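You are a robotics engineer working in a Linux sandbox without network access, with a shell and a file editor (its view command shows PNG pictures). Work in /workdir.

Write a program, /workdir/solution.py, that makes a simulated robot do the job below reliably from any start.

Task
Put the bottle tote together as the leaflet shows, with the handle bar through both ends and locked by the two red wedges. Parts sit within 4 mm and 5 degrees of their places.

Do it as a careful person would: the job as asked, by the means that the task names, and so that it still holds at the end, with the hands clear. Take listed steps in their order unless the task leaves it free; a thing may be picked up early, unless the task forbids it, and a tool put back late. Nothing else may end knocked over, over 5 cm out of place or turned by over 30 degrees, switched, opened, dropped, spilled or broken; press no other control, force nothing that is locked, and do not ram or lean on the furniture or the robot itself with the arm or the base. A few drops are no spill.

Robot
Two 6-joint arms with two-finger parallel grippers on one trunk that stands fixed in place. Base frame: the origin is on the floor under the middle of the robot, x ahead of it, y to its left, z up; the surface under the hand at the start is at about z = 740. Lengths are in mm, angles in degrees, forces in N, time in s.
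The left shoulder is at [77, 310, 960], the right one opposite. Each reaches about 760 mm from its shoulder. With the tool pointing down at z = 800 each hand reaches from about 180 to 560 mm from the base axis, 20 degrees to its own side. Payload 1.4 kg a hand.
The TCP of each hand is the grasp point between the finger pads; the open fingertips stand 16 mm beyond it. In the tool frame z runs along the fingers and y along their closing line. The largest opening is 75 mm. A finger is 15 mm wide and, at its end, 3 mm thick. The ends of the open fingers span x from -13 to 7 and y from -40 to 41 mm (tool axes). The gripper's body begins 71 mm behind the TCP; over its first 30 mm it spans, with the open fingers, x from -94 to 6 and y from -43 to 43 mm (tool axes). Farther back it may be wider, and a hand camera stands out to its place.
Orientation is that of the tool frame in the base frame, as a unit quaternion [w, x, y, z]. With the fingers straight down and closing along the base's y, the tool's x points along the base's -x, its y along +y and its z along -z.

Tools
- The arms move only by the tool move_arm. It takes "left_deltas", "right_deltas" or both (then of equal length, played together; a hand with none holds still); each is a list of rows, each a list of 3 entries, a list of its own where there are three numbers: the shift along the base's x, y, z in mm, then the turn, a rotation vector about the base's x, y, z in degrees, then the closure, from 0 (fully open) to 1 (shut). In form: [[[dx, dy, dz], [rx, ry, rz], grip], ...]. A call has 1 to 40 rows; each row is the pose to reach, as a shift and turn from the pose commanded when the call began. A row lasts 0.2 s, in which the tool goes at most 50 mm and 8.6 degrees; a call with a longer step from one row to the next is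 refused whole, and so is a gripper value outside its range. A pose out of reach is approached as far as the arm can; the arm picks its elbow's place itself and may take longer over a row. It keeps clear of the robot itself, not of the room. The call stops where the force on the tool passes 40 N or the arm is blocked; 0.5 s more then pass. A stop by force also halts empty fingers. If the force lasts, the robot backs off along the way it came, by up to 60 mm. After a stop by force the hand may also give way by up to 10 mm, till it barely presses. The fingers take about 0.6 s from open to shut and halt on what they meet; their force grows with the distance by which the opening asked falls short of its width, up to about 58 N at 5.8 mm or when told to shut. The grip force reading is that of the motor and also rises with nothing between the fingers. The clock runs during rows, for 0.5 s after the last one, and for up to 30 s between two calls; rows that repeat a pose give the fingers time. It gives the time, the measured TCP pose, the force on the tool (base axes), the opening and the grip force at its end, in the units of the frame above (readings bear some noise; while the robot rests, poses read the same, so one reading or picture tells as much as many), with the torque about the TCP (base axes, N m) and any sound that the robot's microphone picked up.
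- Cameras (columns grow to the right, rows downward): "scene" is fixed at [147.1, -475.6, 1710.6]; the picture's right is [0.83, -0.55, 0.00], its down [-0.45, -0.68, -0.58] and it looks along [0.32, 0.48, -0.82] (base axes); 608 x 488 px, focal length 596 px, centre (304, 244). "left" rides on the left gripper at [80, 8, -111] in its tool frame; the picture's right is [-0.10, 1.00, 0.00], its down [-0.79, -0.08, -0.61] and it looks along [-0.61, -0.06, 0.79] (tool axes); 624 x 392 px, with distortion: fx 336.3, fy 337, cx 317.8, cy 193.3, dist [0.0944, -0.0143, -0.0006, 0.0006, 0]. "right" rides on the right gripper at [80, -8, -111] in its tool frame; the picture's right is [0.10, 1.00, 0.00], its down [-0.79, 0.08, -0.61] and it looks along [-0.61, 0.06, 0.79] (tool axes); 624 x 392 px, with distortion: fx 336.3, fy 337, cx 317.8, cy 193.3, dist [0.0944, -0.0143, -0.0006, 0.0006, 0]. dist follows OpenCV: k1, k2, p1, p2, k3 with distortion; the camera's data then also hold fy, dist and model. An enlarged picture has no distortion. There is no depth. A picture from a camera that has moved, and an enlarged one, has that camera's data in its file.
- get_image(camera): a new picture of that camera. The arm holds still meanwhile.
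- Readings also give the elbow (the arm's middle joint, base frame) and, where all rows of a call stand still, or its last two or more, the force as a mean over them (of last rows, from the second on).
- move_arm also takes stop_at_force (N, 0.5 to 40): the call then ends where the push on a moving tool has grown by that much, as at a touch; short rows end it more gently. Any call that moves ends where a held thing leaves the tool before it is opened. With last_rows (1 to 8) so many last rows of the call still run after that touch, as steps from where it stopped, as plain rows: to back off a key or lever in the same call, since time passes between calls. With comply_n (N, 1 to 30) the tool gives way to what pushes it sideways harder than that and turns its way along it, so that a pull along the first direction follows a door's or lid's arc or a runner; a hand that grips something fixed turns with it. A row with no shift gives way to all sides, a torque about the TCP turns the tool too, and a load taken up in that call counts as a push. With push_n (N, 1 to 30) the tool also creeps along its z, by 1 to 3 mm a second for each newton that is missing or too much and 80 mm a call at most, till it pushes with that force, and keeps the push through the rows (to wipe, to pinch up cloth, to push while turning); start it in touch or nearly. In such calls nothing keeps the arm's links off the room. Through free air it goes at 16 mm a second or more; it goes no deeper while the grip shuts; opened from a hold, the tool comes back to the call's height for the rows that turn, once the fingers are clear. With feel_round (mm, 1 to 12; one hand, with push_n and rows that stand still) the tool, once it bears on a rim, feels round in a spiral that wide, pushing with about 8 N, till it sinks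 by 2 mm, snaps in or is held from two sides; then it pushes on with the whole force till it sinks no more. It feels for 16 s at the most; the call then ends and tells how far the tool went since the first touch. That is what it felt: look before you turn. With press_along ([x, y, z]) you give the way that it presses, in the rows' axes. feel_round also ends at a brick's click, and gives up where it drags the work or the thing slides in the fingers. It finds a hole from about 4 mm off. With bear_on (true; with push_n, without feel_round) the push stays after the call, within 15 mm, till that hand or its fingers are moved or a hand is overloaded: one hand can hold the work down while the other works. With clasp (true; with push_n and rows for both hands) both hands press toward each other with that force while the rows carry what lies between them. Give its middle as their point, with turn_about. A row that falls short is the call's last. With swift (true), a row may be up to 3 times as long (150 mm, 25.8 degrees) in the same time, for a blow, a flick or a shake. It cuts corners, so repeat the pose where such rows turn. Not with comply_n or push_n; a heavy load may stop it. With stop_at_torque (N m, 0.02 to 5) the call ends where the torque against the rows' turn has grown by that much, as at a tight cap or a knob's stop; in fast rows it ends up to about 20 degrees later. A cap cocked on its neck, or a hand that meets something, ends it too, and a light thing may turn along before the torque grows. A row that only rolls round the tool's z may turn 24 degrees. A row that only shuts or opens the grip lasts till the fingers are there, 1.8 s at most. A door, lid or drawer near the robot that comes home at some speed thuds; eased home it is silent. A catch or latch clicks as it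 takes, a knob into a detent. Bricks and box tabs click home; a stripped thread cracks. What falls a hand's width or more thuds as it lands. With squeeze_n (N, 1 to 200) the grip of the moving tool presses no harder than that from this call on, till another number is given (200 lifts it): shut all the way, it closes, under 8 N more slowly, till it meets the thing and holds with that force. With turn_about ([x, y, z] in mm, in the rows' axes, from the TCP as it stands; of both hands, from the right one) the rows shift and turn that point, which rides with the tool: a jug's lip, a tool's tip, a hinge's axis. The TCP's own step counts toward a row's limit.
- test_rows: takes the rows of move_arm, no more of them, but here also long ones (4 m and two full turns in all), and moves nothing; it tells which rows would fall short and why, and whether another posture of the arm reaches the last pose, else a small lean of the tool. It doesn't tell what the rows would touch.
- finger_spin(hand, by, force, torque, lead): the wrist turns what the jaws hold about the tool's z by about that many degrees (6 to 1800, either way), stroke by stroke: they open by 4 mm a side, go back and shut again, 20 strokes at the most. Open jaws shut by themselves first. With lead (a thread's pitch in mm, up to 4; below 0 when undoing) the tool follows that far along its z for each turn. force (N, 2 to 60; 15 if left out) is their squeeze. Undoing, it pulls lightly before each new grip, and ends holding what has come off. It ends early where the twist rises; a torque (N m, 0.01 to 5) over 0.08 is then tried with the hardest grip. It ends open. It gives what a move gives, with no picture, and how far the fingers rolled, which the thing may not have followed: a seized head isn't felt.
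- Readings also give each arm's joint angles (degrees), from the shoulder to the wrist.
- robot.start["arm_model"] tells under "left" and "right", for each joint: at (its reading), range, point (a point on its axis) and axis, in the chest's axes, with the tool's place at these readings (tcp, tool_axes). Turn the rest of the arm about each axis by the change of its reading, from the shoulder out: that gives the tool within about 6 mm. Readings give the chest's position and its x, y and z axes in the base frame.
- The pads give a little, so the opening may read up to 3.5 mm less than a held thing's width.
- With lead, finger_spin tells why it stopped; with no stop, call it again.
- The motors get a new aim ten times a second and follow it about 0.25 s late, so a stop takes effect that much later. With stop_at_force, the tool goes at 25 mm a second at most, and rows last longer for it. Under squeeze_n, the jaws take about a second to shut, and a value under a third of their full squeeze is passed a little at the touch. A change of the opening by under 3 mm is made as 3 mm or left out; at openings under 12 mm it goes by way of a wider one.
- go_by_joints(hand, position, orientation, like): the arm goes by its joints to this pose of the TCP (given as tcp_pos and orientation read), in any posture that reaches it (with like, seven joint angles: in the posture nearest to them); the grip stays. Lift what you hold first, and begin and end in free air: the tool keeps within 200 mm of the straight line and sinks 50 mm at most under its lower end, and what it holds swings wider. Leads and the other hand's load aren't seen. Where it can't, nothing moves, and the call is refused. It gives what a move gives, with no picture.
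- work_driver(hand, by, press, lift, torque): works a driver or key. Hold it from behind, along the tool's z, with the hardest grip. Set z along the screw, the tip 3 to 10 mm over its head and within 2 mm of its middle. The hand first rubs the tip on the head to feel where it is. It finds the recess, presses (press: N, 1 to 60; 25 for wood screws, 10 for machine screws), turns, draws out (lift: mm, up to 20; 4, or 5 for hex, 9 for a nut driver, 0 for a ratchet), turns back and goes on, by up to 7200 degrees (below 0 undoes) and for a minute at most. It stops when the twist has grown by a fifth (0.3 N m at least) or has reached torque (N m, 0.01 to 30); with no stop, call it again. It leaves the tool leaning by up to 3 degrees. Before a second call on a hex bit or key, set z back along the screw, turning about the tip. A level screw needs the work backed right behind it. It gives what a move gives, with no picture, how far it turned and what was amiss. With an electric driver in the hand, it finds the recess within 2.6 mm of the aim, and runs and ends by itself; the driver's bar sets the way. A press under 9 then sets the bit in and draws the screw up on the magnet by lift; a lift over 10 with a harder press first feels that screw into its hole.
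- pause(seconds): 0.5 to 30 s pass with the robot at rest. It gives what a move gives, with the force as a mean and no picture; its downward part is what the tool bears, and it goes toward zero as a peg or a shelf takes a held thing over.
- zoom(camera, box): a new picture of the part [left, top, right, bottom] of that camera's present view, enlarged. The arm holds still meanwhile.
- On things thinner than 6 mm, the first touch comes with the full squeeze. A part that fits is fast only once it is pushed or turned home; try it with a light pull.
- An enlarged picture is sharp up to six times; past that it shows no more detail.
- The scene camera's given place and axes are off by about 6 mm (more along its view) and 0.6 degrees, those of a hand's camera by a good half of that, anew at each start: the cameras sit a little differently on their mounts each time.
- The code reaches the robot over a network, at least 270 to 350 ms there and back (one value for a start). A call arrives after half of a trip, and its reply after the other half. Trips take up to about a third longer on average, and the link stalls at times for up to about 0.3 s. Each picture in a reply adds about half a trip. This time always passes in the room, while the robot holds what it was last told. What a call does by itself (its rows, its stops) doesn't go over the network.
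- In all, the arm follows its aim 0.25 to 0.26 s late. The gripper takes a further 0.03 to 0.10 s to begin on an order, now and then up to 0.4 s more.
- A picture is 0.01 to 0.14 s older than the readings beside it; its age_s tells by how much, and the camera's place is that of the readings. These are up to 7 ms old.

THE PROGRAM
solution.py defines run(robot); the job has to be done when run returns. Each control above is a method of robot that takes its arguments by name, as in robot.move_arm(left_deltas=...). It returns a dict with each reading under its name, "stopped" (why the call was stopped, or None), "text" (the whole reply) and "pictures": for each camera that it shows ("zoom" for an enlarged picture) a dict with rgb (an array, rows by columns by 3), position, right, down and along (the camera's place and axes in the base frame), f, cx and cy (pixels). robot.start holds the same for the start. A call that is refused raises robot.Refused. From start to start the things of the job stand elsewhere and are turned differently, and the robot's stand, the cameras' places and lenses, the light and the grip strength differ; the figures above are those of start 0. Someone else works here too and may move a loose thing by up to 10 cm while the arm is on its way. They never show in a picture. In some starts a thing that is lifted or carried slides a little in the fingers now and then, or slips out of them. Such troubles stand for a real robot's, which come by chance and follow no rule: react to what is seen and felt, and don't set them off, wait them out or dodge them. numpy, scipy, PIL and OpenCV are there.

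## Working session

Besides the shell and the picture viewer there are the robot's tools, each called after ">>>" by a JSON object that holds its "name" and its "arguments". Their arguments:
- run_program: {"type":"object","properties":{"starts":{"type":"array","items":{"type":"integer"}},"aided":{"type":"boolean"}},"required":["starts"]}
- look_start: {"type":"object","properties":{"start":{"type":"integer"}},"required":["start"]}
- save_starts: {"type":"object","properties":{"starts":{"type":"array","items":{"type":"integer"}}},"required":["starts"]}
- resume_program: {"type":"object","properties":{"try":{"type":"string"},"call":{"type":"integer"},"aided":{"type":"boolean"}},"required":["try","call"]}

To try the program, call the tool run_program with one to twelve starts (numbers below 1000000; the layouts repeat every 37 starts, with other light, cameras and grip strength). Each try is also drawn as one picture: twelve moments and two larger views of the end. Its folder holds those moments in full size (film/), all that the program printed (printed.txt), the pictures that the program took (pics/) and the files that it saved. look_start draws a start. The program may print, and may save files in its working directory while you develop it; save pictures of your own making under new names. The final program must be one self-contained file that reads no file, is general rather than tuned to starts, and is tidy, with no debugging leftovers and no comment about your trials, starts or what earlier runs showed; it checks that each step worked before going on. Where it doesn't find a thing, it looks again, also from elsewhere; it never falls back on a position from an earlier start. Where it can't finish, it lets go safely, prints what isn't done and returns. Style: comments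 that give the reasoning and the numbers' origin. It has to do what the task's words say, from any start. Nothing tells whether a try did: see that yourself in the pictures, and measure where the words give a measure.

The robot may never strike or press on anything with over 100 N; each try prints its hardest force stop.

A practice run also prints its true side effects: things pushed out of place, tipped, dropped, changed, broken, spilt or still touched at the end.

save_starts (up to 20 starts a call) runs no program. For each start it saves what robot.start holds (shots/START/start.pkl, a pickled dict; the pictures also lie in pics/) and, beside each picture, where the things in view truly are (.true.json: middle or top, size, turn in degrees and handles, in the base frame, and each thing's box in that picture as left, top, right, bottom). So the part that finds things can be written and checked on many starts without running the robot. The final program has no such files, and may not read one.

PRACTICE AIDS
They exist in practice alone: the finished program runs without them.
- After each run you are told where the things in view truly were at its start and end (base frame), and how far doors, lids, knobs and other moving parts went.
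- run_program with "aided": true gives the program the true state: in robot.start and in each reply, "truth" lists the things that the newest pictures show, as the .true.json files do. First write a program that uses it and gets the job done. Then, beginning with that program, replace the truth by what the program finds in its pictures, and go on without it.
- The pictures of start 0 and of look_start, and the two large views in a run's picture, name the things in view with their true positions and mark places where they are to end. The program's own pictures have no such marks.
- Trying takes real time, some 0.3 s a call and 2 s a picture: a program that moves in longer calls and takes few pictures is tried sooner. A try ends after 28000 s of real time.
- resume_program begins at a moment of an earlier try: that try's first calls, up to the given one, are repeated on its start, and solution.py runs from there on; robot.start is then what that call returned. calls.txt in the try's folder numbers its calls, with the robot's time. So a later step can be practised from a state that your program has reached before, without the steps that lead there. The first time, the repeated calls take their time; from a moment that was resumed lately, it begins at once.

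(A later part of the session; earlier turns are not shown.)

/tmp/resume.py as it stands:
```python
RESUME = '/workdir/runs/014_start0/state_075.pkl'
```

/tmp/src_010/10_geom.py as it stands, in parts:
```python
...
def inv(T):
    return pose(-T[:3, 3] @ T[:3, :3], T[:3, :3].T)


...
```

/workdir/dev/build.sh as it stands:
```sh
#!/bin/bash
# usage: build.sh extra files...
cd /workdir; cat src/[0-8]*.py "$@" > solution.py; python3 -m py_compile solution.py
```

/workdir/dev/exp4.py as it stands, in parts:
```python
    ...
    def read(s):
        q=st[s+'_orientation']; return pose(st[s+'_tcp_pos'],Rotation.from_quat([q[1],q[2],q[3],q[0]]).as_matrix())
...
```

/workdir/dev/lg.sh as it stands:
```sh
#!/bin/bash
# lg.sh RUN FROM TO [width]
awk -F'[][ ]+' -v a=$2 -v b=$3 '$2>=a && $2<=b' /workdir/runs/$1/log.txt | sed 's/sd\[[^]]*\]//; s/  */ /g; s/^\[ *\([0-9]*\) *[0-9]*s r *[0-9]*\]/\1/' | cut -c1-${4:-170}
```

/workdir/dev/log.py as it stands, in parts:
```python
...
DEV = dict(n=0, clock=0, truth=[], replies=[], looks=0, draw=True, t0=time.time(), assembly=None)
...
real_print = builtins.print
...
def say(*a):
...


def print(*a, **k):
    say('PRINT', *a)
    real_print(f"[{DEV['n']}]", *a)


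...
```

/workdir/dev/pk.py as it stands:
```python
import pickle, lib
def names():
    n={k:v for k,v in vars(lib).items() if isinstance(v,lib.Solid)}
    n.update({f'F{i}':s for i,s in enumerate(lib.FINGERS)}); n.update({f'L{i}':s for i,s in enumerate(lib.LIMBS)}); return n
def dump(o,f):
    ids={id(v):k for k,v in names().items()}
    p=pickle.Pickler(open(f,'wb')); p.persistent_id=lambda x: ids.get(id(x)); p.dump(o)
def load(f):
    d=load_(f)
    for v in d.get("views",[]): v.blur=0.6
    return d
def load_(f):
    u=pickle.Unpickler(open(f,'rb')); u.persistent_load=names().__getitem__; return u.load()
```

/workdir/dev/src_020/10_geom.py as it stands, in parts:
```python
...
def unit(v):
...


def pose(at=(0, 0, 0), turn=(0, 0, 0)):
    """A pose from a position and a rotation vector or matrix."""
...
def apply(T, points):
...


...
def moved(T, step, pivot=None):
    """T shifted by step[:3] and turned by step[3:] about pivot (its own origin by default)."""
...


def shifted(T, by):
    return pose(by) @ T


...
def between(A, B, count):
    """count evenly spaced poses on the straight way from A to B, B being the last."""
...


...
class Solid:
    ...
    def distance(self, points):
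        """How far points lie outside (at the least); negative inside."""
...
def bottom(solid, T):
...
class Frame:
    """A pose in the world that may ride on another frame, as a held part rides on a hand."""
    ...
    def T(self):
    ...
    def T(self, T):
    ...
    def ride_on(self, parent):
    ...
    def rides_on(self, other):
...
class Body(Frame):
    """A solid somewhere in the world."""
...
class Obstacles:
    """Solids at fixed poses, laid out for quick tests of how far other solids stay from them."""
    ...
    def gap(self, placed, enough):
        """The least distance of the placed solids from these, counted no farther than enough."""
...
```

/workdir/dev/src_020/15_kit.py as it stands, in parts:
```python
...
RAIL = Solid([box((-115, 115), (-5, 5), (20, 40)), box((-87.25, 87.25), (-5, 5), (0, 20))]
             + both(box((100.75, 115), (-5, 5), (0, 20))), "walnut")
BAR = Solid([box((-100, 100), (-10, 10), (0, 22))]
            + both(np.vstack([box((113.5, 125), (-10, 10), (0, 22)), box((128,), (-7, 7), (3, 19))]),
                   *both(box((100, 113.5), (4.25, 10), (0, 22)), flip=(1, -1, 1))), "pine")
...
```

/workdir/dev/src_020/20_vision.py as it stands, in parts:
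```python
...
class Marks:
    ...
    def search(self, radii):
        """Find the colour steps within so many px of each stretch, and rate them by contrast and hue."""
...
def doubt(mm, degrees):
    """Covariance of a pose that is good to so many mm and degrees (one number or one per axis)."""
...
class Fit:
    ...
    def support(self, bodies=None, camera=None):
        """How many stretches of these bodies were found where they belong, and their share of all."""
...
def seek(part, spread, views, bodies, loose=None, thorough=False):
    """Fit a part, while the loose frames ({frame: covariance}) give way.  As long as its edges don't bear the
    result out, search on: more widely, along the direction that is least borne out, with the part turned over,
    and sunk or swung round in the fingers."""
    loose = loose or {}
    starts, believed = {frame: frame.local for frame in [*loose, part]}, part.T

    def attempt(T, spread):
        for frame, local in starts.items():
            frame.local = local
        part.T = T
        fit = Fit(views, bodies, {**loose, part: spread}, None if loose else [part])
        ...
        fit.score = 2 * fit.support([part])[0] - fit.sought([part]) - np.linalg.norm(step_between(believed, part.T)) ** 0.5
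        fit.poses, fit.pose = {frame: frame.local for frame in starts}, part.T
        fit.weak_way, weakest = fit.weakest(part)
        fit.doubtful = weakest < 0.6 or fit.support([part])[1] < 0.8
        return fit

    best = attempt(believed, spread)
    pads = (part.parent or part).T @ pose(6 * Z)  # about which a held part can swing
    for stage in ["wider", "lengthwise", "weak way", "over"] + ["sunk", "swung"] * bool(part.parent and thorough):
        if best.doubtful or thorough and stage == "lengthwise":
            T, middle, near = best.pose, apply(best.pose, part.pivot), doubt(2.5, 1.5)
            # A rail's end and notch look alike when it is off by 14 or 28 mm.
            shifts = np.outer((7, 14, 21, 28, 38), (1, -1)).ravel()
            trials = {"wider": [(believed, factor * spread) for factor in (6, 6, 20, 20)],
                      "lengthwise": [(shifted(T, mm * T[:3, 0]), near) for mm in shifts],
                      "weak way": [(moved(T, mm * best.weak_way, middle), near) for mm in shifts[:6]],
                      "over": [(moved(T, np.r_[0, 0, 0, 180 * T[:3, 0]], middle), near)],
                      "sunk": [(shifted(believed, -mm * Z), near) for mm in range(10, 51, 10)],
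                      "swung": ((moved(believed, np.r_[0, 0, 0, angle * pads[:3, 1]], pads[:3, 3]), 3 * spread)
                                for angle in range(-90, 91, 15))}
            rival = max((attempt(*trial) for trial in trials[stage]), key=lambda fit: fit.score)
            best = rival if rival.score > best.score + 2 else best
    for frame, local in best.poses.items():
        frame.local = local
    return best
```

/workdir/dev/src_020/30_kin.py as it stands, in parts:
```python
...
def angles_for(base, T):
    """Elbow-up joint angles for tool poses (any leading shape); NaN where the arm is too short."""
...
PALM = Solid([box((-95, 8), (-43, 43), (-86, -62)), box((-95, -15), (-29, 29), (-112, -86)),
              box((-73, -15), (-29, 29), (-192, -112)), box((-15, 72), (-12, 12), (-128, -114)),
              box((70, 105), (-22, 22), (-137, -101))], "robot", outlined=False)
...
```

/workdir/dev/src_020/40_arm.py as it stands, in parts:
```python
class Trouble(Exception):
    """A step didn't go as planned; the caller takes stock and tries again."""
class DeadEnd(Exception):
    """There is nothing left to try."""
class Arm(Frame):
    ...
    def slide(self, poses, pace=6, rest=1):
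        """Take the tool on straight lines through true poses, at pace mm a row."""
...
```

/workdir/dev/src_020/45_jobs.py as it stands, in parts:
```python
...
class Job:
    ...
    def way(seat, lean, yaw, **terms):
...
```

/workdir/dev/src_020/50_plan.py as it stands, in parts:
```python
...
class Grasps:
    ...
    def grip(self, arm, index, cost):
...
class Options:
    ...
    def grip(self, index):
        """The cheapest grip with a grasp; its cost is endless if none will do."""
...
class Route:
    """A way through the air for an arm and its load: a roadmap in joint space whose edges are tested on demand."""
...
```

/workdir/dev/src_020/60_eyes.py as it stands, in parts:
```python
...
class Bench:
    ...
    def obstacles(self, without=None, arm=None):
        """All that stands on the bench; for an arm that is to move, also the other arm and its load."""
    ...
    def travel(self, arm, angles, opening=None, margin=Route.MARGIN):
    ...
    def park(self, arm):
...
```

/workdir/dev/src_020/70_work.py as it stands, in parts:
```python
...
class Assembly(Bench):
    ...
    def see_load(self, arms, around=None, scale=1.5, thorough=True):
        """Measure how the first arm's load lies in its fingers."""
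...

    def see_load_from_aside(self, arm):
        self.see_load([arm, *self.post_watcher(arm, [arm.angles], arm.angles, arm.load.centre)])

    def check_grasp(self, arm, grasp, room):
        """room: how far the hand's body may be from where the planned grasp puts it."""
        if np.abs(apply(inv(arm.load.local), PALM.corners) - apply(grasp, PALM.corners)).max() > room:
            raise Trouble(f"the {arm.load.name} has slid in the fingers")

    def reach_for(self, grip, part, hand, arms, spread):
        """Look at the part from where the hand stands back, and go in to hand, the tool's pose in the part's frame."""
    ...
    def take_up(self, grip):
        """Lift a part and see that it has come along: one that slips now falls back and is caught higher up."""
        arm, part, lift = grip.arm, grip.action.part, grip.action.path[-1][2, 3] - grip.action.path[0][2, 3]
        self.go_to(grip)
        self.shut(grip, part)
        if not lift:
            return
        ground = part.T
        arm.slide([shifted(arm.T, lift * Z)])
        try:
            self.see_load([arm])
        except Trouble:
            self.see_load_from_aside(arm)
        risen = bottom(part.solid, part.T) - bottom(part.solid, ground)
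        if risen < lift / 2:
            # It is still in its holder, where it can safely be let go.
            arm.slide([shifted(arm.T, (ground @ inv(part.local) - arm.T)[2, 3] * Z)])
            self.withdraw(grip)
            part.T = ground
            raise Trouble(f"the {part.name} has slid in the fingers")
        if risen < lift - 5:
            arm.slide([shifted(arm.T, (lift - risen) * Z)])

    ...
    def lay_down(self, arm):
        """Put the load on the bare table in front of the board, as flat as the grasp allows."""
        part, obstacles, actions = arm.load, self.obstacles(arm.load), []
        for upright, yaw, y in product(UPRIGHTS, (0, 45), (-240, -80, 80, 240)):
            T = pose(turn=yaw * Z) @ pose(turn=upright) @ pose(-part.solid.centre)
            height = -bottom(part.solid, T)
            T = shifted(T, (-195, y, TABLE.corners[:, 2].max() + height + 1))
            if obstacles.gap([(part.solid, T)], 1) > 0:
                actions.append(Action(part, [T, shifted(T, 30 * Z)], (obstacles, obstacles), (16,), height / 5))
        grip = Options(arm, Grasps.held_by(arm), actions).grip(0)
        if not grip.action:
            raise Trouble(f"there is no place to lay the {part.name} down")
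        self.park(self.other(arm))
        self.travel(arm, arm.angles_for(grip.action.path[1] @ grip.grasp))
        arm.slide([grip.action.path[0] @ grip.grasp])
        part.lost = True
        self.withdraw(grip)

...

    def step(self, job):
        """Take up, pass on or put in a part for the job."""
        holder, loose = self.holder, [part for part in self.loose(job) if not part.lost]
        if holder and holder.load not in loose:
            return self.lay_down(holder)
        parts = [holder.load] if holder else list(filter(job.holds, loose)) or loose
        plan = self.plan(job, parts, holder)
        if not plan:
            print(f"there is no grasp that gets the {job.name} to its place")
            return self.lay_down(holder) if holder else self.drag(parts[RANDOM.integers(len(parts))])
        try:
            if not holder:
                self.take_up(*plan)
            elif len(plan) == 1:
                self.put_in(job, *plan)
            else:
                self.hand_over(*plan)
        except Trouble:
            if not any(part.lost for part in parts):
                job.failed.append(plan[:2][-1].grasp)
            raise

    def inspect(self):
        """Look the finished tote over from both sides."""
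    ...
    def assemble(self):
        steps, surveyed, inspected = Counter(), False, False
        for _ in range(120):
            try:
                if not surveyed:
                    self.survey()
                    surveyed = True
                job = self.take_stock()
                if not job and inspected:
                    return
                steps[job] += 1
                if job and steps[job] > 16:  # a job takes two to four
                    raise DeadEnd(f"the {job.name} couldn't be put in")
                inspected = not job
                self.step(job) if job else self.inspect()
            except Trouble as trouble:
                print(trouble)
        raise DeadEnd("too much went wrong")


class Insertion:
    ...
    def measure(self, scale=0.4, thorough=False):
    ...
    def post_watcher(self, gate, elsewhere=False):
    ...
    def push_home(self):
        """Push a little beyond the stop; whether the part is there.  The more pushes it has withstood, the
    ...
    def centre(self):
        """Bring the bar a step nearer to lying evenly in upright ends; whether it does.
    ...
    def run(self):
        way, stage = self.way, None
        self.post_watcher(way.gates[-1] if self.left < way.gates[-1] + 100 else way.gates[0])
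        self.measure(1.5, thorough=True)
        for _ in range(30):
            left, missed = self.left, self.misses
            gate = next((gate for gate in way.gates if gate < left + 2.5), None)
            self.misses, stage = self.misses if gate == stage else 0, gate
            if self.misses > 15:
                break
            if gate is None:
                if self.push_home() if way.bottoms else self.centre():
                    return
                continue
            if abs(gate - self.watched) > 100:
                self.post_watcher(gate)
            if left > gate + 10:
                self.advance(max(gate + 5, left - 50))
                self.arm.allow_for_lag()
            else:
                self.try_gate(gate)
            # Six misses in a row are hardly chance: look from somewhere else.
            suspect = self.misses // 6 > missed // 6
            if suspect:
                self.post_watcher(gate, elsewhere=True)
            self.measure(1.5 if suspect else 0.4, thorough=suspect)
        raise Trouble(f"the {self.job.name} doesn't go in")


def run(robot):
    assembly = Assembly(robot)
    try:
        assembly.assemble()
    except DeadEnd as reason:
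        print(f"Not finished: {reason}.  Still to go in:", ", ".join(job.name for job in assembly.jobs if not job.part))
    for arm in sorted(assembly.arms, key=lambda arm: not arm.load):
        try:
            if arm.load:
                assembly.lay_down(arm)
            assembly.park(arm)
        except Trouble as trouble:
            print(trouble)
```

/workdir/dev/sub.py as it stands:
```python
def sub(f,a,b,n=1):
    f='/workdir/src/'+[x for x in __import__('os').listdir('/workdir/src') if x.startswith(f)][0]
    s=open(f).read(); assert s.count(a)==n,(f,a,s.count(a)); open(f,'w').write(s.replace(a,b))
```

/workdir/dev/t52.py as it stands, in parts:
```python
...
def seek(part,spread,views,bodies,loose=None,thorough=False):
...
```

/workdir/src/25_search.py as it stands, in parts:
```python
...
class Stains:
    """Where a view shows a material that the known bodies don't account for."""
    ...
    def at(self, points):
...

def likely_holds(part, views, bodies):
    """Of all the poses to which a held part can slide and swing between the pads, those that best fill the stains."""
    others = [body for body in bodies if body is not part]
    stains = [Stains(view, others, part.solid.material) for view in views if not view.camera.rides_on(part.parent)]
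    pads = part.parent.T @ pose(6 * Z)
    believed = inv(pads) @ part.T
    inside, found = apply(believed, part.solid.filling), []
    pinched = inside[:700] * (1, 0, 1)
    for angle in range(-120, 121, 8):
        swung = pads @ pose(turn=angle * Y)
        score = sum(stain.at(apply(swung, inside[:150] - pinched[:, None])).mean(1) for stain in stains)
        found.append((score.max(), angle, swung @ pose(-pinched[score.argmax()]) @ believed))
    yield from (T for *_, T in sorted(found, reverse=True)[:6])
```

```bash
cd /workdir; export OMP_NUM_THREADS=1; python3 - <<'E'
import sys; sys.path.insert(0,'dev')
from sub import sub
sub('20','''    result out, search on: more widely, along the direction that is least borne out, with the part turned over,
    and sunk or swung round in the fingers."""''','''    result out, search on: more widely, along the direction that is least borne out, with the part rolled over,
    and sunk, swung round or both in the fingers."""''')
sub('20','''["wider", "lengthwise", "weak way", "over"] + ["sunk", "swung"] * bool''','''["wider", "lengthwise", "weak way", "rolled"] + ["sunk", "swung", "both"] * bool''')
sub('20','''                      "over": [(moved(T, np.r_[0, 0, 0, 180 * T[:3, 0]], middle), near)],
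''','''                      "rolled": [(moved(T, np.r_[0, 0, 0, roll * T[:3, 0]], middle), doubt(2.5, 3))
                                 for roll in (180, 90, 30, -30, 15, -15)[:6 if part.solid in (RAIL, BAR) else 1]],
''')
sub('20','''                      "swung": ((moved(believed, np.r_[0, 0, 0, angle * pads[:3, 1]], pads[:3, 3]), 3 * spread)
                                for angle in range(-90, 91, 15))}
            rival = max((attempt(*trial) for trial in trials[stage]), key=lambda fit: fit.score)
''','''                      "swung": [(moved(believed, np.r_[0, 0, 0, angle * pads[:3, 1]], pads[:3, 3]), 3 * spread)
                                for angle in range(-90, 91, 15)]}
            if stage == "both":
                trials[stage] = [(guess, 6 * spread) for guess in likely_holds(part, believed, pads, views, bodies)]
            rival = max((attempt(*trial) for trial in trials[stage]), key=lambda fit: fit.score, default=best)
''')
s=open('src/25_search.py').read()
s=s[:s.index('def likely_holds')]+'''def likely_holds(part, T, pads, views, bodies):
    """Of all the poses to which a part that is held at T can slide and swing between the pads, those that best
    fill the stains.  The holding hand's own camera sees it edge-on and is left out."""
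    others = [body for body in bodies if body is not part]
    stains = [Stains(view, others, part.solid.material) for view in views if not view.camera.rides_on(part.parent)]
    inside, found = apply(inv(pads) @ T, part.solid.filling), []
    pinched = inside[:700] * (1, 0, 1)
    for angle in range(-120, 121, 8) if stains else ():
        swung = pads @ pose(turn=angle * Y)
        score = sum(stain.at(apply(swung, inside[:150] - pinched[:, None])).mean(1) for stain in stains)
        found.append((score.max(), angle, swung @ pose(-pinched[score.argmax()]) @ inv(pads) @ T))
    return [guess for *_, guess in sorted(found, reverse=True)[:6]]


'''
open('src/25_search.py','w').write(s)
E
cat > dev/t53.py <<'E'
"""The whole seek on stored looks, from a false belief (held parts) or as they were."""
from lib import *
import pk
rng=np.random.default_rng(1)
def off(solid,A,B): return min(np.abs(apply(A,solid.corners)-apply(B@pose(turn=t*Z),solid.corners)).max() for t in (0,180))
for f in sorted(glob.glob(f'/tmp/held/{sys.argv[2]}.pk')):
    d=pk.load(f)
    if sys.argv[1]=='slid' and (d['tool'] is None or len({v.camera.name for v in d['views']}-{'scene'})<2): continue
    hand=None if d['tool'] is None else Frame(d['tool']); part=Body('p',d['solid'],np.eye(4),hand); part.T=d['before']
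    for v in d['views']:
        v.blur=0.3
        if hand and np.linalg.norm((inv(hand.T)@v.camera.T)[:3,3]-(80,0,-111))<20: v.camera.ride_on(hand)
    if sys.argv[1]=='slid' and 'start47' not in f:
        pads=hand.T@pose(6*Z); part.T=moved(d['after'],np.r_[pads[:3,:3]@(rng.normal(size=3)*(1,0,1))*d['solid'].radius/4,pads[:3,1]*rng.uniform(-40,40)],pads[:3,3])
    o=off(d['solid'],part.T,d['after']); t=time.time(); fit=seek(part,d['spread'],d['views'],d['bodies']+[part],None,True); n,s=fit.support([part])
    e=off(d['solid'],part.T,d['after'])
    if sys.argv[1]=='slid' or e>3: print(f[19:-3],round(d['solid'].radius),'off %.0f -> %.0f'%(o,e),n,'%.2f'%s,'%.0fs'%(time.time()-t), (part.centre-apply(d['after'],part.pivot)).round(),np.degrees(part.T[:2,2]).round(),d['truth'][:24] if e>3 else '',flush=True)
E
python3 dev/t53.py slid '*' > /tmp/a.txt & python3 dev/t53.py same '*' > /tmp/b.txt; wait; cat /tmp/a.txt; echo; cat /tmp/b.txt
```

```text
39_114 95 off 88 -> 0 117 0.93 3s [-0. -0. -0.] [-18.   1.] 
39_155 70 off 22 -> 0 68 0.92 1s [ 0. -0.  0.] [-2.  8.] 
39_163 70 off 8 -> 0 86 0.91 4s [-0.  0. -0.] [ 1. -0.] 
39_209 117 off 28 -> 0 167 0.95 1s [-0. -0.  0.] [-0.  1.] 
39_276 117 off 23 -> 0 171 0.96 1s [-0. -0.  0.] [-29.  35.] 
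39_280 117 off 39 -> 0 136 0.99 1s [ 0. -0.  0.] [-29.  34.] 
39_294 117 off 82 -> 0 102 0.84 5s [-0. -0.  0.] [-1. -1.] 
39_338 128 off 69 -> 1 148 0.93 1s [-0.  1. -0.] [-2. -3.] 
39_401 33 off 45 -> 1 95 0.95 1s [-0. -0. -0.] [-1.  1.] 
39_439 33 off 8 -> 0 79 0.82 3s [0. 0. 0.] [-0.  0.] 
39_46 121 off 92 -> 0 110 0.92 4s [ 0. -0. -0.] [-0. -0.] 
39_77 121 off 95 -> 0 138 0.97 2s [-0. -0. -0.] [-0. -0.] 
47_53 121 off 56 -> 242 41 0.41 5s [-22. -37. -92.] [-22.  45.] ERR [ 7.6 46.6 74.1] yaw
47_60 121 off 36 -> 43 165 0.89 2s [ 28.   6. -37.] [-44. -13.] ERR [-27.3  -6.2  37.1] 
47_67 121 off 50 -> 83 151 0.95 5s [-27. -78. -58.] [16. 21.] ERR [27.1 78.  58.4] yaw
47_86 121 off 48 -> 105 157 0.92 5s [ -4. -33. -75.] [-14. -15.] ERR [ 4.1 32.3 75.3] yaw
52_119 95 off 58 -> 0 75 0.97 2s [-0. -0.  0.] [-9.  0.] 
52_159 70 off 62 -> 0 172 0.97 4s [ 0. -0. -0.] [-0. -0.] 
52_223 117 off 76 -> 0 129 1.00 5s [ 0.  0. -0.] [ 1. -1.] 
52_274 117 off 89 -> 1 147 0.98 1s [-0.  0.  0.] [-0.  1.] 
52_371 128 off 68 -> 1 95 0.86 1s [ 0. -1. -1.] [-50. -24.] 
52_376 128 off 86 -> 14 70 0.58 5s [-3.  9. 12.] [-52. -22.] ERR [-0.6 -0.1  1.3] yaw
52_394 128 off 61 -> 0 146 0.88 5s [0. 0. 0.] [ 0. -0.] 
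52_46 121 off 32 -> 0 224 0.97 2s [-0. -0.  0.] [-0. -1.] 
52_477 33 off 43 -> 2 79 0.85 2s [-0. -0. -2.] [ 1. -0.] 
52_82 121 off 33 -> 0 216 0.96 2s [ 0. -0. -0.] [ 0. -1.] 

39_149 70 off 38 -> 12 58 0.82 2s [11. -5. -0.] [0. 1.] ERR [-38.9   5.    0. ] 
47_53 121 off 56 -> 239 40 0.38 5s [ -9. -68. -88.] [  5. -49.] ERR [ 7.6 46.6 74.1] yaw
47_60 121 off 36 -> 43 167 0.89 5s [ 27.   6. -37.] [-44. -13.] ERR [-27.3  -6.2  37.1] 
47_67 121 off 50 -> 83 151 0.95 5s [-27. -78. -58.] [16. 21.] ERR [27.1 78.  58.4] yaw
47_86 121 off 48 -> 105 157 0.92 5s [ -4. -33. -75.] [-14. -15.] ERR [ 4.1 32.3 75.3] yaw
52_320 128 off 32 -> 10 112 0.97 1s [ 1.  0. -3.] [0. 0.] ERR [-1.1 -0.6  3.1] yaw
52_324 128 off 19 -> 20 124 0.84 1s [ 2.  2. -9.] [ 0. -1.] ERR [  0.1 -19.4   9.7] 
52_332 128 off 7 -> 21 135 0.83 2s [  3.  -3. -10.] [ 0. -3.] ERR [-4.1  7.5  9.5] yaw
52_340 128 off 5 -> 12 82 0.61 1s [ 2. -5. -6.] [-1.  1.] ERR [-4.5  9.6  9.9] yaw
52_348 128 off 9 -> 21 92 0.63 1s [ 3. -2. -9.] [-1.  3.] ERR [-4.9  8.4 12. ] yaw
52_356 128 off 5 -> 10 153 0.96 1s [-1.  4.  4.] [0. 0.] ERR [ 0.3 -3.6 -3.8] yaw
```

```bash
cd /workdir; export OMP_NUM_THREADS=1; dev/lg.sh 020_start49 376 398 175 | grep -v -e "left [0-9]*\.[0-9] astray .* mates"; dev/lg.sh 020_start49 408 470 175 | grep -e look -e watcher -e PRINT| cut -c1-150 | tail -14; grep -h "bar .*ERR" runs/020_start*/log.txt | python3 -c "
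import sys,re,numpy as np
E=[]
for l in sys.stdin:
    m=re.search(r'bar \d+/\S+ w(\S+) \[([^\]]*)\].*ERR \[([^\]]*)\]',l)
    if m:
        c=np.array(m.group(2).split(),float); e=np.array(m.group(3).split(),float)
        if abs(c[1])<30 and abs(c[2]-171)<4: E.append(e[1])
print(np.round(E,1).tolist())
"
```

```text
378 look r:132/0.86 l:253/0.94 s:53/0.96 | bar 76/0.96 w0.38 [ -1. 3.8 171.3] yaw -90.8 up [-1.8 0.1] ERR [ 1. -4.2 -1.7] yaw 0.2 truetilt 1
378 left -0.4 astray 0.7 mates [ -1.4 -92.4 103.6] [-1. 1.3] [ 0.5 95.9 103.5] [0.3 1.4]
379 advance [2.6] -> left 1.3 astray 1.5
382 look r:134/0.82 l:252/0.95 s:55/0.93 | bar 77/0.94 w0.45 [ -0.2 13.7 170.9] yaw -90.9 up [-2.3 0.1] ERR [ 1.8 5.7 -1.1] yaw 0.1 truetilt 2
382 left -10.6 astray 1.0 mates [ -1.3 -92.4 103.5] [-0.8 1.1] [ 0.6 95.8 103.5] [0.3 1.3]
383 advance [0 0] -> left -2.0 astray 0.2
384 distrust right 1.5
386 FOLLOWED near end [ -1.2 -94.7 103.8] yaw -0.4 up [-0.6 -1.3] ERR [ 0.8 0.3 -0.2] yaw -0.4 truetilt 2
386 FOLLOWED far end [ 0.7 93.1 103.4] yaw -0.2 up [ 0.2 -1. ] ERR [ 0.7 0.1 -0.6] yaw -0.2 truetilt 1
386 look r:133/0.83 l:238/0.88 s:60/0.94 | bar 76/0.93 w0.42 [ -0.2 7.1 171. ] yaw -90.8 up [-2.4 -0. ] ERR [ 0.8 7.1 -1. ] yaw 0.2 truetilt 2
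386 left -9.4 astray 0.7 mates [ -1.3 -94.8 103.8] [-0.6 -1.4] [ 0.7 93.1 103.4] [ 0.2 -1. ]
387 advance [7.5 0. ] -> left -1.0 astray 2.0
388 distrust right 1.5
390 look r:130/0.83 l:243/0.90 s:92/0.99 | bar 83/0.97 w0.76 [ -0.3 -12.2 170.8] yaw -90.9 up [-2.1 0.2] ERR [ 0.7 -2.2 -1.2] yaw 0.1 truetilt 2
391 advance [0 0] -> left 0.8 astray 1.6
394 FOLLOWED near end [ -1.2 -91.4 103.7] yaw -0.6 up [-0.3 1.6] ERR [ 0.8 -0.4 -0.3] yaw -0.6 truetilt 2
394 FOLLOWED far end [ 0.6 97.7 103.4] yaw -0.2 up [0.2 2.1] ERR [ 0.6 -0.3 -0.6] yaw -0.2 truetilt 2
394 look r:125/0.81 l:251/0.93 s:66/0.97 | bar 74/0.89 w0.37 [ -0.2 3.3 170.6] yaw -91.0 up [-1.8 0.2] ERR [ 0.8 3.3 -1.4] yaw 0.0 truetilt 1
395 advance [0 0] -> left 1.3 astray 1.4
398 look r:128/0.83 l:259/0.96 s:66/0.97 | bar 77/0.89 w0.34 [ -0.6 3.9 170.6] yaw -90.9 up [-1.5 0.3] ERR [ 1.4 2.9 -1.4] yaw 0.1 truetilt 1
417 look r:69/0.91 l:129/0.94 s:264/0.94 | bar 133/0.91 w0.47 [ -0.1 -232.9 168.5] yaw -90.4 up [ 0.1 -0.1] ERR [ 0.9 -0.9 -0.5] yaw -0.4 truetilt 1
422 look r:79/0.89 l:121/0.91 s:218/0.92 | bar 125/0.90 w0.28 [ -1.7 -226.1 171. ] yaw -90.3 up [0. 0.] ERR [ 0.3 -7.1 -1. ] yaw -0.3 truetilt 1
427 look r:81/0.93 l:122/0.90 s:204/0.90 | bar 119/0.92 w0.31 [ -1.4 -219.7 170.7] yaw -90.2 up [-0. -0.2] ERR [ 0.6 -7.7 -1.3] yaw -0.2 truetilt 1
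428 watcher [-274.7 -16.4 299.8]
433 look r:88/0.84 l:286/0.95 s:127/0.96 | bar 164/0.87 w0.50 [ -1.3 -160.8 172.4] yaw -90.2 up [-0.4 0.6] ERR [ 0.7 1.2 -0.6] yaw -0.2 truetilt 1
437 look r:96/0.83 l:161/0.94 s:81/0.92 | bar 132/0.89 w0.29 [ -1.1 -112. 171.4] yaw -90.9 up [0.3 0.2] ERR [ 0.9 0. -0.6] yaw 0.1 truetilt 1
441 look r:90/0.87 l:194/0.96 s:101/0.86 | bar 109/0.92 w0.57 [ -0.1 -61.6 171.7] yaw -90.3 up [-0.7 0.2] ERR [ 0.9 0.4 -0.3] yaw -0.3 truetilt 1
445 look r:101/0.88 l:193/0.95 s:81/0.89 | bar 118/0.91 w0.51 [ -0.2 -43.1 171.5] yaw -90.4 up [0.6 0.1] ERR [ 0.8 0.9 -0.5] yaw 0.6 truetilt 2
449 look r:88/0.78 l:173/0.88 s:51/0.65 | bar 106/0.92 w0.54 [ -0.1 -33.7 171.5] yaw -90.6 up [0.6 0.1] ERR [ 0.9 -2.7 -0.5] yaw 0.4 truetilt 1
454 look r:103/0.89 l:180/0.94 s:67/0.93 | bar 90/0.90 w0.65 [ -0.5 -29.2 171.9] yaw -90.3 up [-0. -0.] ERR [ 0.5 -1.2 -0.1] yaw -0.3 truetilt 1
458 look r:102/0.67 l:177/0.91 s:23/0.55 | bar 83/0.92 w0.60 [ 0.4 -2. 171.5] yaw -90.4 up [0.1 0.2] ERR [ 0.4 -3. -0.5] yaw 0.6 truetilt 1
462 look r:124/0.78 l:169/0.89 s:28/0.64 | bar 86/0.91 w0.57 [ 0.5 1.5 171.5] yaw -90.4 up [0.4 0.3] ERR [ 0.5 -2.5 -0.5] yaw 0.6 truetilt 1
466 look r:141/0.84 l:169/0.88 s:18/0.45 | bar 87/0.91 w0.59 [ 1.3 10.8 170.9] yaw -90.9 up [0.3 0.1] ERR [ 1.3 3.8 -0.1] yaw 0.1 truetilt 1
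470 look r:139/0.85 l:176/0.88 s:26/0.55 | bar 86/0.88 w0.54 [ 0.4 1.7 171.4] yaw -89.8 up [-0.6 -0.2] ERR [ 1.4 0.7 -0.6] yaw 0.2 truetilt 0
[-0.9, -0.9, 2.0, 2.4, 0.7, 1.8, 2.3, 1.6, 1.3, 3.2, 3.9, 3.6, 3.8, 3.7, 3.3, 1.4, 0.3, -0.3, -0.6, 0.4, -7.8, -6.1, -6.3, -4.2, 5.7, 7.1, -2.2, 3.3, 2.9, -6.8, 9.4, -1.2, -3.0, -2.5, 3.8, 0.7, -0.1, 0.9, 0.4, -0.1, -1.9, -1.6, 0.3, -0.1, 0.9, 0.6, -0.2, -0.2, -0.8, 0.5, 0.3, -0.2, -0.4, -0.2, -1.1, -0.6, -1.4]
```

View /workdir/runs/020_start49/L402.jpg

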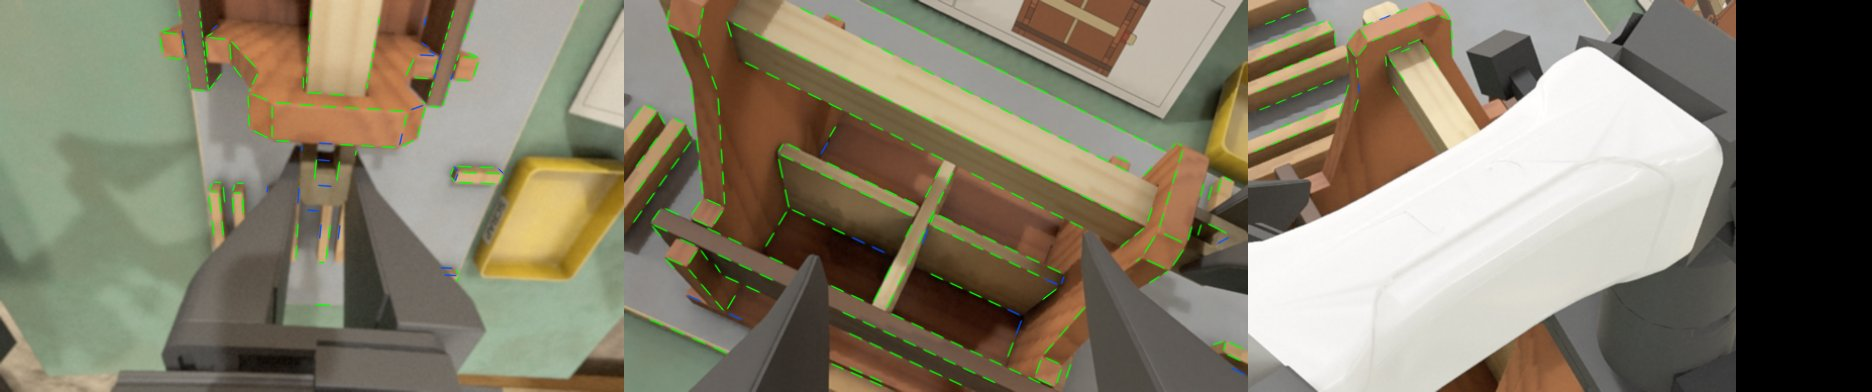

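```bash
cd /workdir; export OMP_NUM_THREADS=1; dev/lg.sh 020_start54 196 330 150 | grep -v -e "mates" | cut -c1-150 | awk 'NR<16 || /PRINT|PUT|watcher/ || NR%4==0'
```

```text
199 look l:190/0.93 r:138/0.99 s:229/0.89 | short divider 123/0.98 w0.92 [ 0.6 -0.1 52. ] yaw -0.0 up [-0. -0.1] ERR [-0.4 -0.1 0. ] yaw -0.0 truetilt
199 rail TAKE right rail 2 cost 3.3 act 0.0 at [-15. 0. 42.] z [-0.64, -0.0, -0.77] x [ 0.8 0. -0.6] open 21 back 60.0
203 look r:167/0.94 s:125/0.55 | rail 2 36/0.68 w0.41 [ -24.5 -281.7 19.7] yaw -89.5 up [ 0.1 -0.4] ERR [ 0.5 -1.7 -0.3] yaw 0.5 truetilt 0
208 gripped 9.3 of 10.0 lag [-0.5 0.5 -0.8 0.8 0.4 -0.8]
211 look r:156/0.97 s:118/0.57 | rail 2 38/0.68 w0.15 [ -25.1 -278.9 55.2] yaw -90.2 up [1.6 0.2] ERR [-0.1 1.1 1.2] yaw -0.2 truetilt 0
211 lifted rail 2 bottom 34.7
211 rail PUT right rail 2 cost 4.6 act 0.0 at [-14. -1. 41.] z [-0.64, 0.01, -0.76] x [ 0.8 0. -0.6] open 26 back 45.0
213 watcher [-240.1 -0.8 351.5]
217 look r:102/0.95 l:354/0.95 s:224/0.92 | rail 2 139/0.95 w0.44 [ 61.7 -2.1 130.8] yaw -89.7 up [-2. 0.9] ERR [ 0.7 -1.1 -0.2] yaw 0.3 truetilt 2
218 PRINT the right arm can't reach there
218 rail PUT right rail 2 cost 8.1 act 3.0 at [-16. 0. 43.] z [-0.64, -0.02, -0.77] x [ 0.8 -0. -0.6] open 26 back 45.0
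221 watcher [-239.5 0.7 351.3]
225 look r:100/0.94 l:374/0.86 s:228/0.91 | rail 2 140/0.91 w0.66 [ 66.1 6.2 136.3] yaw -89.8 up [-5.2 0.6] ERR [ 1.1 -0.8 0.3] yaw 0.2 truetilt 4
226 advance [45] -> left 43.4 astray 3.2
229 look r:104/0.95 l:160/0.92 s:219/0.91 | rail 2 111/0.91 w0.54 [ 67. 3.3 120.8] yaw -90.2 up [-5. 0.6] ERR [ 1. -0.7 -0.2] yaw -0.2 truetilt 4
230 advance [43] -> left 42.6 astray 3.1
236 look r:100/0.96 l:159/0.94 s:208/0.94 | rail 2 107/0.96 w0.64 [ 67.9 2.4 110.2] yaw -90.1 up [-4.9 0.3] ERR [ 0.9 -0.6 -0.8] yaw -0.1 truetilt 4
242 advance [22 14] -> left 23.3 astray 1.9
248 advance [23] -> left 22.2 astray 0.5
252 advance [23] -> left 23.9 astray 2.4
257 look r:100/0.94 l:162/0.95 s:203/0.91 | rail 2 99/0.91 w0.51 [ 67.8 2.5 103.1] yaw -90.1 up [-5. 0.3] ERR [ 0.8 -1.5 -0.9] yaw -0.1 truetilt 4
261 advance [23] -> left 25.6 astray 1.8
264 watcher [-189.7 -92.6 219.4]
268 FOLLOWED far end [ -0.1 -93.8 103.7] yaw 0.6 up [0.1 0. ] ERR [-0.1 0.2 -0.3] yaw 0.6 truetilt 0
271 advance [22 14] -> left 19.7 astray 2.3
277 look r:97/0.94 l:137/0.90 s:193/0.95 | rail 2 105/0.90 w0.52 [ 68.4 2.3 104.3] yaw -89.9 up [-5.3 0.1] ERR [ 1.4 -1.7 -0.7] yaw 0.1 truetilt 4
281 advance [22 14] -> left 20.3 astray 3.8
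285 watcher [-242.2 0.1 356.1]
291 advance [22 14] -> left 22.1 astray 3.9
295 advance [22 14] -> left 21.8 astray 5.2
300 PRINT the rail doesn't go in
303 watcher [-196.2 187.6 531. ]
310 look l:226/0.91 r:36/0.88 | rail 2 44/1.00 w1.00 [-108.1 35.9 280.4] yaw -77.0 up [-44.3 -11.2] ERR [ 0.9 -2.1 -1.6] yaw -0.0 truetilt 53
319 rail PUT left rail 2 cost 5.4 act 0.0 at [-120. 0. 13.] z [0.77, 0.0, -0.64] x [-0.6 -0. -0.8] open 19 back 60.0
322 watcher [-92.5 67. 339.9]
326 look l:133/0.86 r:284/0.88 | rail 2 88/0.91 w0.22 [ 70.5 0.5 135.2] yaw -88.9 up [ 0.2 -1.3] ERR [ 3.5 -1.5 -3.8] yaw 1.1 truetilt 1
```

```bash
cd /workdir; export OMP_NUM_THREADS=1; python3 - <<'E'
import sys; sys.path.insert(0,'dev')
from sub import sub
sub('20','''["wider", "lengthwise", "weak way", "rolled"] + ["sunk"''','''["wider", "rolled", "lengthwise", "weak way"] + ["sunk"''')
sub('20','''            best = rival if rival.score > best.score + 2 else best
''','''            # Scores scatter by a few points: a pose that leaves the doubt standing has to win by much more.
            best = rival if rival.score > best.score + (10 if rival.doubtful else 2) else best
''')
sub('70','''    def see_load_from_aside(self, arm):
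        self.see_load([arm, *self.post_watcher(arm, [arm.angles], arm.angles, arm.load.centre)])
''','''    def see_load_from_aside(self, arm):
        """With the other hand's camera too, from up to three places.  A load that none of them shows is lost."""
        for attempt in range(3):
            watcher = self.post_watcher(arm, [arm.angles], arm.angles, arm.load.centre, elsewhere=attempt > 0)
            with suppress(Trouble):
                return self.see_load([arm, *watcher])
        arm.load.lost = True
        raise Trouble(f"the {arm.load.name} can't be made out in the hand")
''')
sub('70','''        try:
            self.see_load([arm])
        except Trouble:
            self.see_load_from_aside(arm)
''','''        try:
            self.see_load([arm])
            self.check_grasp(arm, grip.grasp, 14)
        except Trouble:
            part.local = inv(grip.grasp)
            self.see_load_from_aside(arm)
''')
sub('70','''        part, obstacles, actions = arm.load, self.obstacles(arm.load), []
''','''        part, obstacles, actions = arm.load, self.obstacles(arm.load), []
        above, margin = (30 + part.solid.radius, 50) if part.lost else (30, Route.MARGIN)  # it may hang lower than known
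''')
sub('70','''[T, shifted(T, 30 * Z)], (obstacles, obstacles)''','''[T, shifted(T, above * Z)], (obstacles, obstacles)''')
sub('70','''        self.travel(arm, arm.angles_for(grip.action.path[1] @ grip.grasp))
        arm.slide([grip.action.path[0] @ grip.grasp])
''','''        self.travel(arm, arm.angles_for(grip.action.path[1] @ grip.grasp), margin=margin)
        for goal in between(arm.T, grip.action.path[0] @ grip.grasp, int(above / 15)):
            arm.slide([goal])
            if arm.strayed:  # it has touched down
                break
''')
sub('70','''    def step(self, job):
        """Take up, pass on or put in a part for the job."""
        holder, loose = self.holder, [part for part in self.loose(job) if not part.lost]
        if holder and holder.load not in loose:
            return self.lay_down(holder)
''','''    def step(self, job, upset):
        """Take up, pass on or put in a part for the job.  upset: the last step went wrong."""
        holder, loose = self.holder, [part for part in self.loose(job) if not part.lost]
        if holder and holder.load not in loose:
            return self.lay_down(holder)
        if holder and upset:
            self.see_load_from_aside(holder)
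''')
sub('70','''        steps, surveyed, inspected = Counter(), False, False
''','''        steps, surveyed, inspected, upset = Counter(), False, False, False
''')
sub('70','''                self.step(job) if job else self.inspect()
            except Trouble as trouble:
                print(trouble)
        raise DeadEnd("too much went wrong")
''','''                self.step(job, upset) if job else self.inspect()
                upset = False
            except Trouble as trouble:
                print(trouble)
                upset = True
        raise DeadEnd("too much went wrong")

    def leave(self):
        """Lay down whatever is still held and take both hands out of the way, in up to four tries."""
        for arm in 4 * sorted(self.arms, key=lambda arm: not arm.load):
            try:
                self.lay_down(arm) if arm.load else self.park(arm)
            except Trouble as trouble:
                print(trouble)
''')
s=open('src/70_work.py').read()
i=s.index("    for arm in sorted(assembly.arms, key=lambda arm: not arm.load):")
s=s[:i]+"    assembly.leave()\n"
open('src/70_work.py','w').write(s)
sub('70','''            if gate is None:
                if self.push_home() if way.bottoms else self.centre():
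''','''            if gate is None:
                if not way.bottoms and self.watched:
                    # The bar's nose has come out behind the second end, where the watcher may not see it.
                    self.post_watcher(0)
                    self.measure()
                if self.push_home() if way.bottoms else self.centre():
''')
E
dev/build.sh dev/log.py; cat dev/resume.sh; sed -n 1,40p dev/inject.py
```

```text
#!/bin/bash
# usage: resume.sh runs/013_start0 101
cd /workdir; echo "RESUME = '/workdir/$1/state_$(printf %03d $2).pkl'" > /tmp/resume.py; dev/build.sh dev/log.py "${@:3}" /tmp/resume.py


# ======================= development: deliberate drops, to exercise the recovery =======================
LIMIT = 1500
real_move = Arm.move
DEV['dropped'] = set()


def dropping_move(self, angles=(), opening=None, rest=0):
    if 'rng' not in DEV:
        DEV['rng'] = np.random.default_rng(int(abs(self.robot.start['left_tcp_pos'][0] * 10 + self.robot.start['right_tcp_pos'][2] * 1000)) + SALT)
    rng = DEV['rng']
    if self.load and DEV.get('carrying') and len(angles) > 10 and self.asked < 1 and self.load.name not in DEV['dropped']:
        DEV['dropped'].add(self.load.name)
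        if rng.random() < CHANCE:
            real_move(self, angles[:rng.integers(3, len(angles))])
            say('INJECTED DROP of', self.load.name, 'at', self.load.centre)
            part = self.load
            self.let_go()
            real_move(self, opening=self.opening + 25, rest=4)
            real_move(self, opening=0, rest=4)
            if not self.empty:
                say('   (still held)')
                self.hold(part)
                raise Trouble('still held')
            part.lost = True
            raise Trouble("the part slipped out of the fingers")
    return real_move(self, angles, opening, rest)


Arm.move = dropping_move
real_travel = Bench.travel


def marked_travel(self, *a, **k):
    DEV['carrying'] = True
    try:
        return real_travel(self, *a, **k)
    finally:
        DEV['carrying'] = False
```

```bash
cd /workdir; dev/resume.sh runs/020_start47 43; tail -3 solution.py
```

```text
        pickle.dump(DEV['replies'], open('log.pkl', 'wb'))
    say('END')
RESUME = '/workdir/runs/020_start47/state_043.pkl'
```

>>> {"name": "resume_program", "arguments": {"try": "020_start47", "call": 43, "aided": true}}

```text
start 47: the program ran to its end; ended at 1183 s after 433 calls; force stops 0; side effects: none; picture: runs/021_start47/film.png
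truly, at the start (base frame, mm): tote end middle [460.0, 370.0, 849.0], turned 0.0 degrees; tote end middle [460.0, 305.0, 849.0], turned 0.0 degrees; long divider middle [505.0, -230.0, 793.0], turned -90.0 degrees; short divider middle [450.0, 240.0, 789.0], turned 0.0 degrees; side rail middle [395.0, -230.0, 775.0], turned -90.0 degrees; side rail middle [569.0, -223.0, 775.0], turned 100.0 degrees; handle bar middle [640.0, -230.0, 778.0], turned -90.0 degrees; tusk wedge middle [405.0, 435.0, 790.0], turned 0.0 degrees; tusk wedge middle [475.0, 435.0, 790.0], turned 0.0 degrees; tote floor middle [475.0, 50.0, 764.0], turned -90.0 degrees; tote board middle [520.0, 50.0, 764.0], turned -90.0 degrees
truly, at the end (base frame, mm): tote end middle [475.0, -45.0, 859.0], turned 0.0 degrees; tote end middle [476.0, 143.0, 859.0], turned 0.0 degrees; long divider middle [475.0, 50.0, 803.0], turned -90.0 degrees; short divider middle [475.0, 49.0, 807.0], turned 0.0 degrees; side rail middle [544.0, 49.0, 833.0], turned -90.0 degrees; side rail middle [408.0, 49.0, 833.0], turned 90.0 degrees; handle bar middle [476.0, 49.0, 926.0], turned -90.0 degrees; tusk wedge middle [477.0, 156.0, 939.0], turned 0.0 degrees; tusk wedge middle [476.0, -58.0, 939.0], turned -1.0 degrees
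[45] the left arm didn't get where it was sent
[84] the part slipped out of the fingers
```

```bash
cd /workdir; cat > dev/inject2.py <<'E'


# ======================= development: false beliefs about the load, as after an unnoticed slide =======================
LIMIT = 1300
real_take_up = Assembly.take_up
DEV['fooled'] = set()


def fooling_take_up(self, grip):
    real_take_up(self, grip)
    if 'rng' not in DEV:
        DEV['rng'] = np.random.default_rng(int(abs(self.robot.start['left_tcp_pos'][0] * 10 + self.robot.start['right_tcp_pos'][2] * 1000)))
    rng, arm = DEV['rng'], grip.arm
    part = arm.load
    if part and not grip.inside and part.name not in DEV['fooled'] and len(DEV['fooled']) < 2 and rng.random() < 0.2:
        DEV['fooled'].add(part.name)
        pads = arm.T @ pose(6 * Z)
        for _ in range(300):
            step = np.r_[unit(Z - pads[:3, 1] * pads[2, 1]) * rng.uniform(0, part.solid.radius / 2), pads[:3, 1] * rng.uniform(-25, 25)]
            T = moved(part.T, step, pads[:3, 3])
            if part.solid.distance(apply(inv(T), pads[:3, 3])) < -2 and Obstacles([(PALM, arm.T)]).gap([(part.solid, T)], 5) > 0 and bottom(part.solid, T) > bottom(part.solid, part.T):
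                say('INJECTED SLIDE of', part.name, step)
                real_print(f"[{DEV['n']}] (injected slide)")
                part.T = T
                break


Assembly.take_up = fooling_take_up
E
dev/build.sh dev/log.py dev/inject2.py; rm -rf dev/src_022; cp -r src dev/src_022
```

```text
(no output)
```

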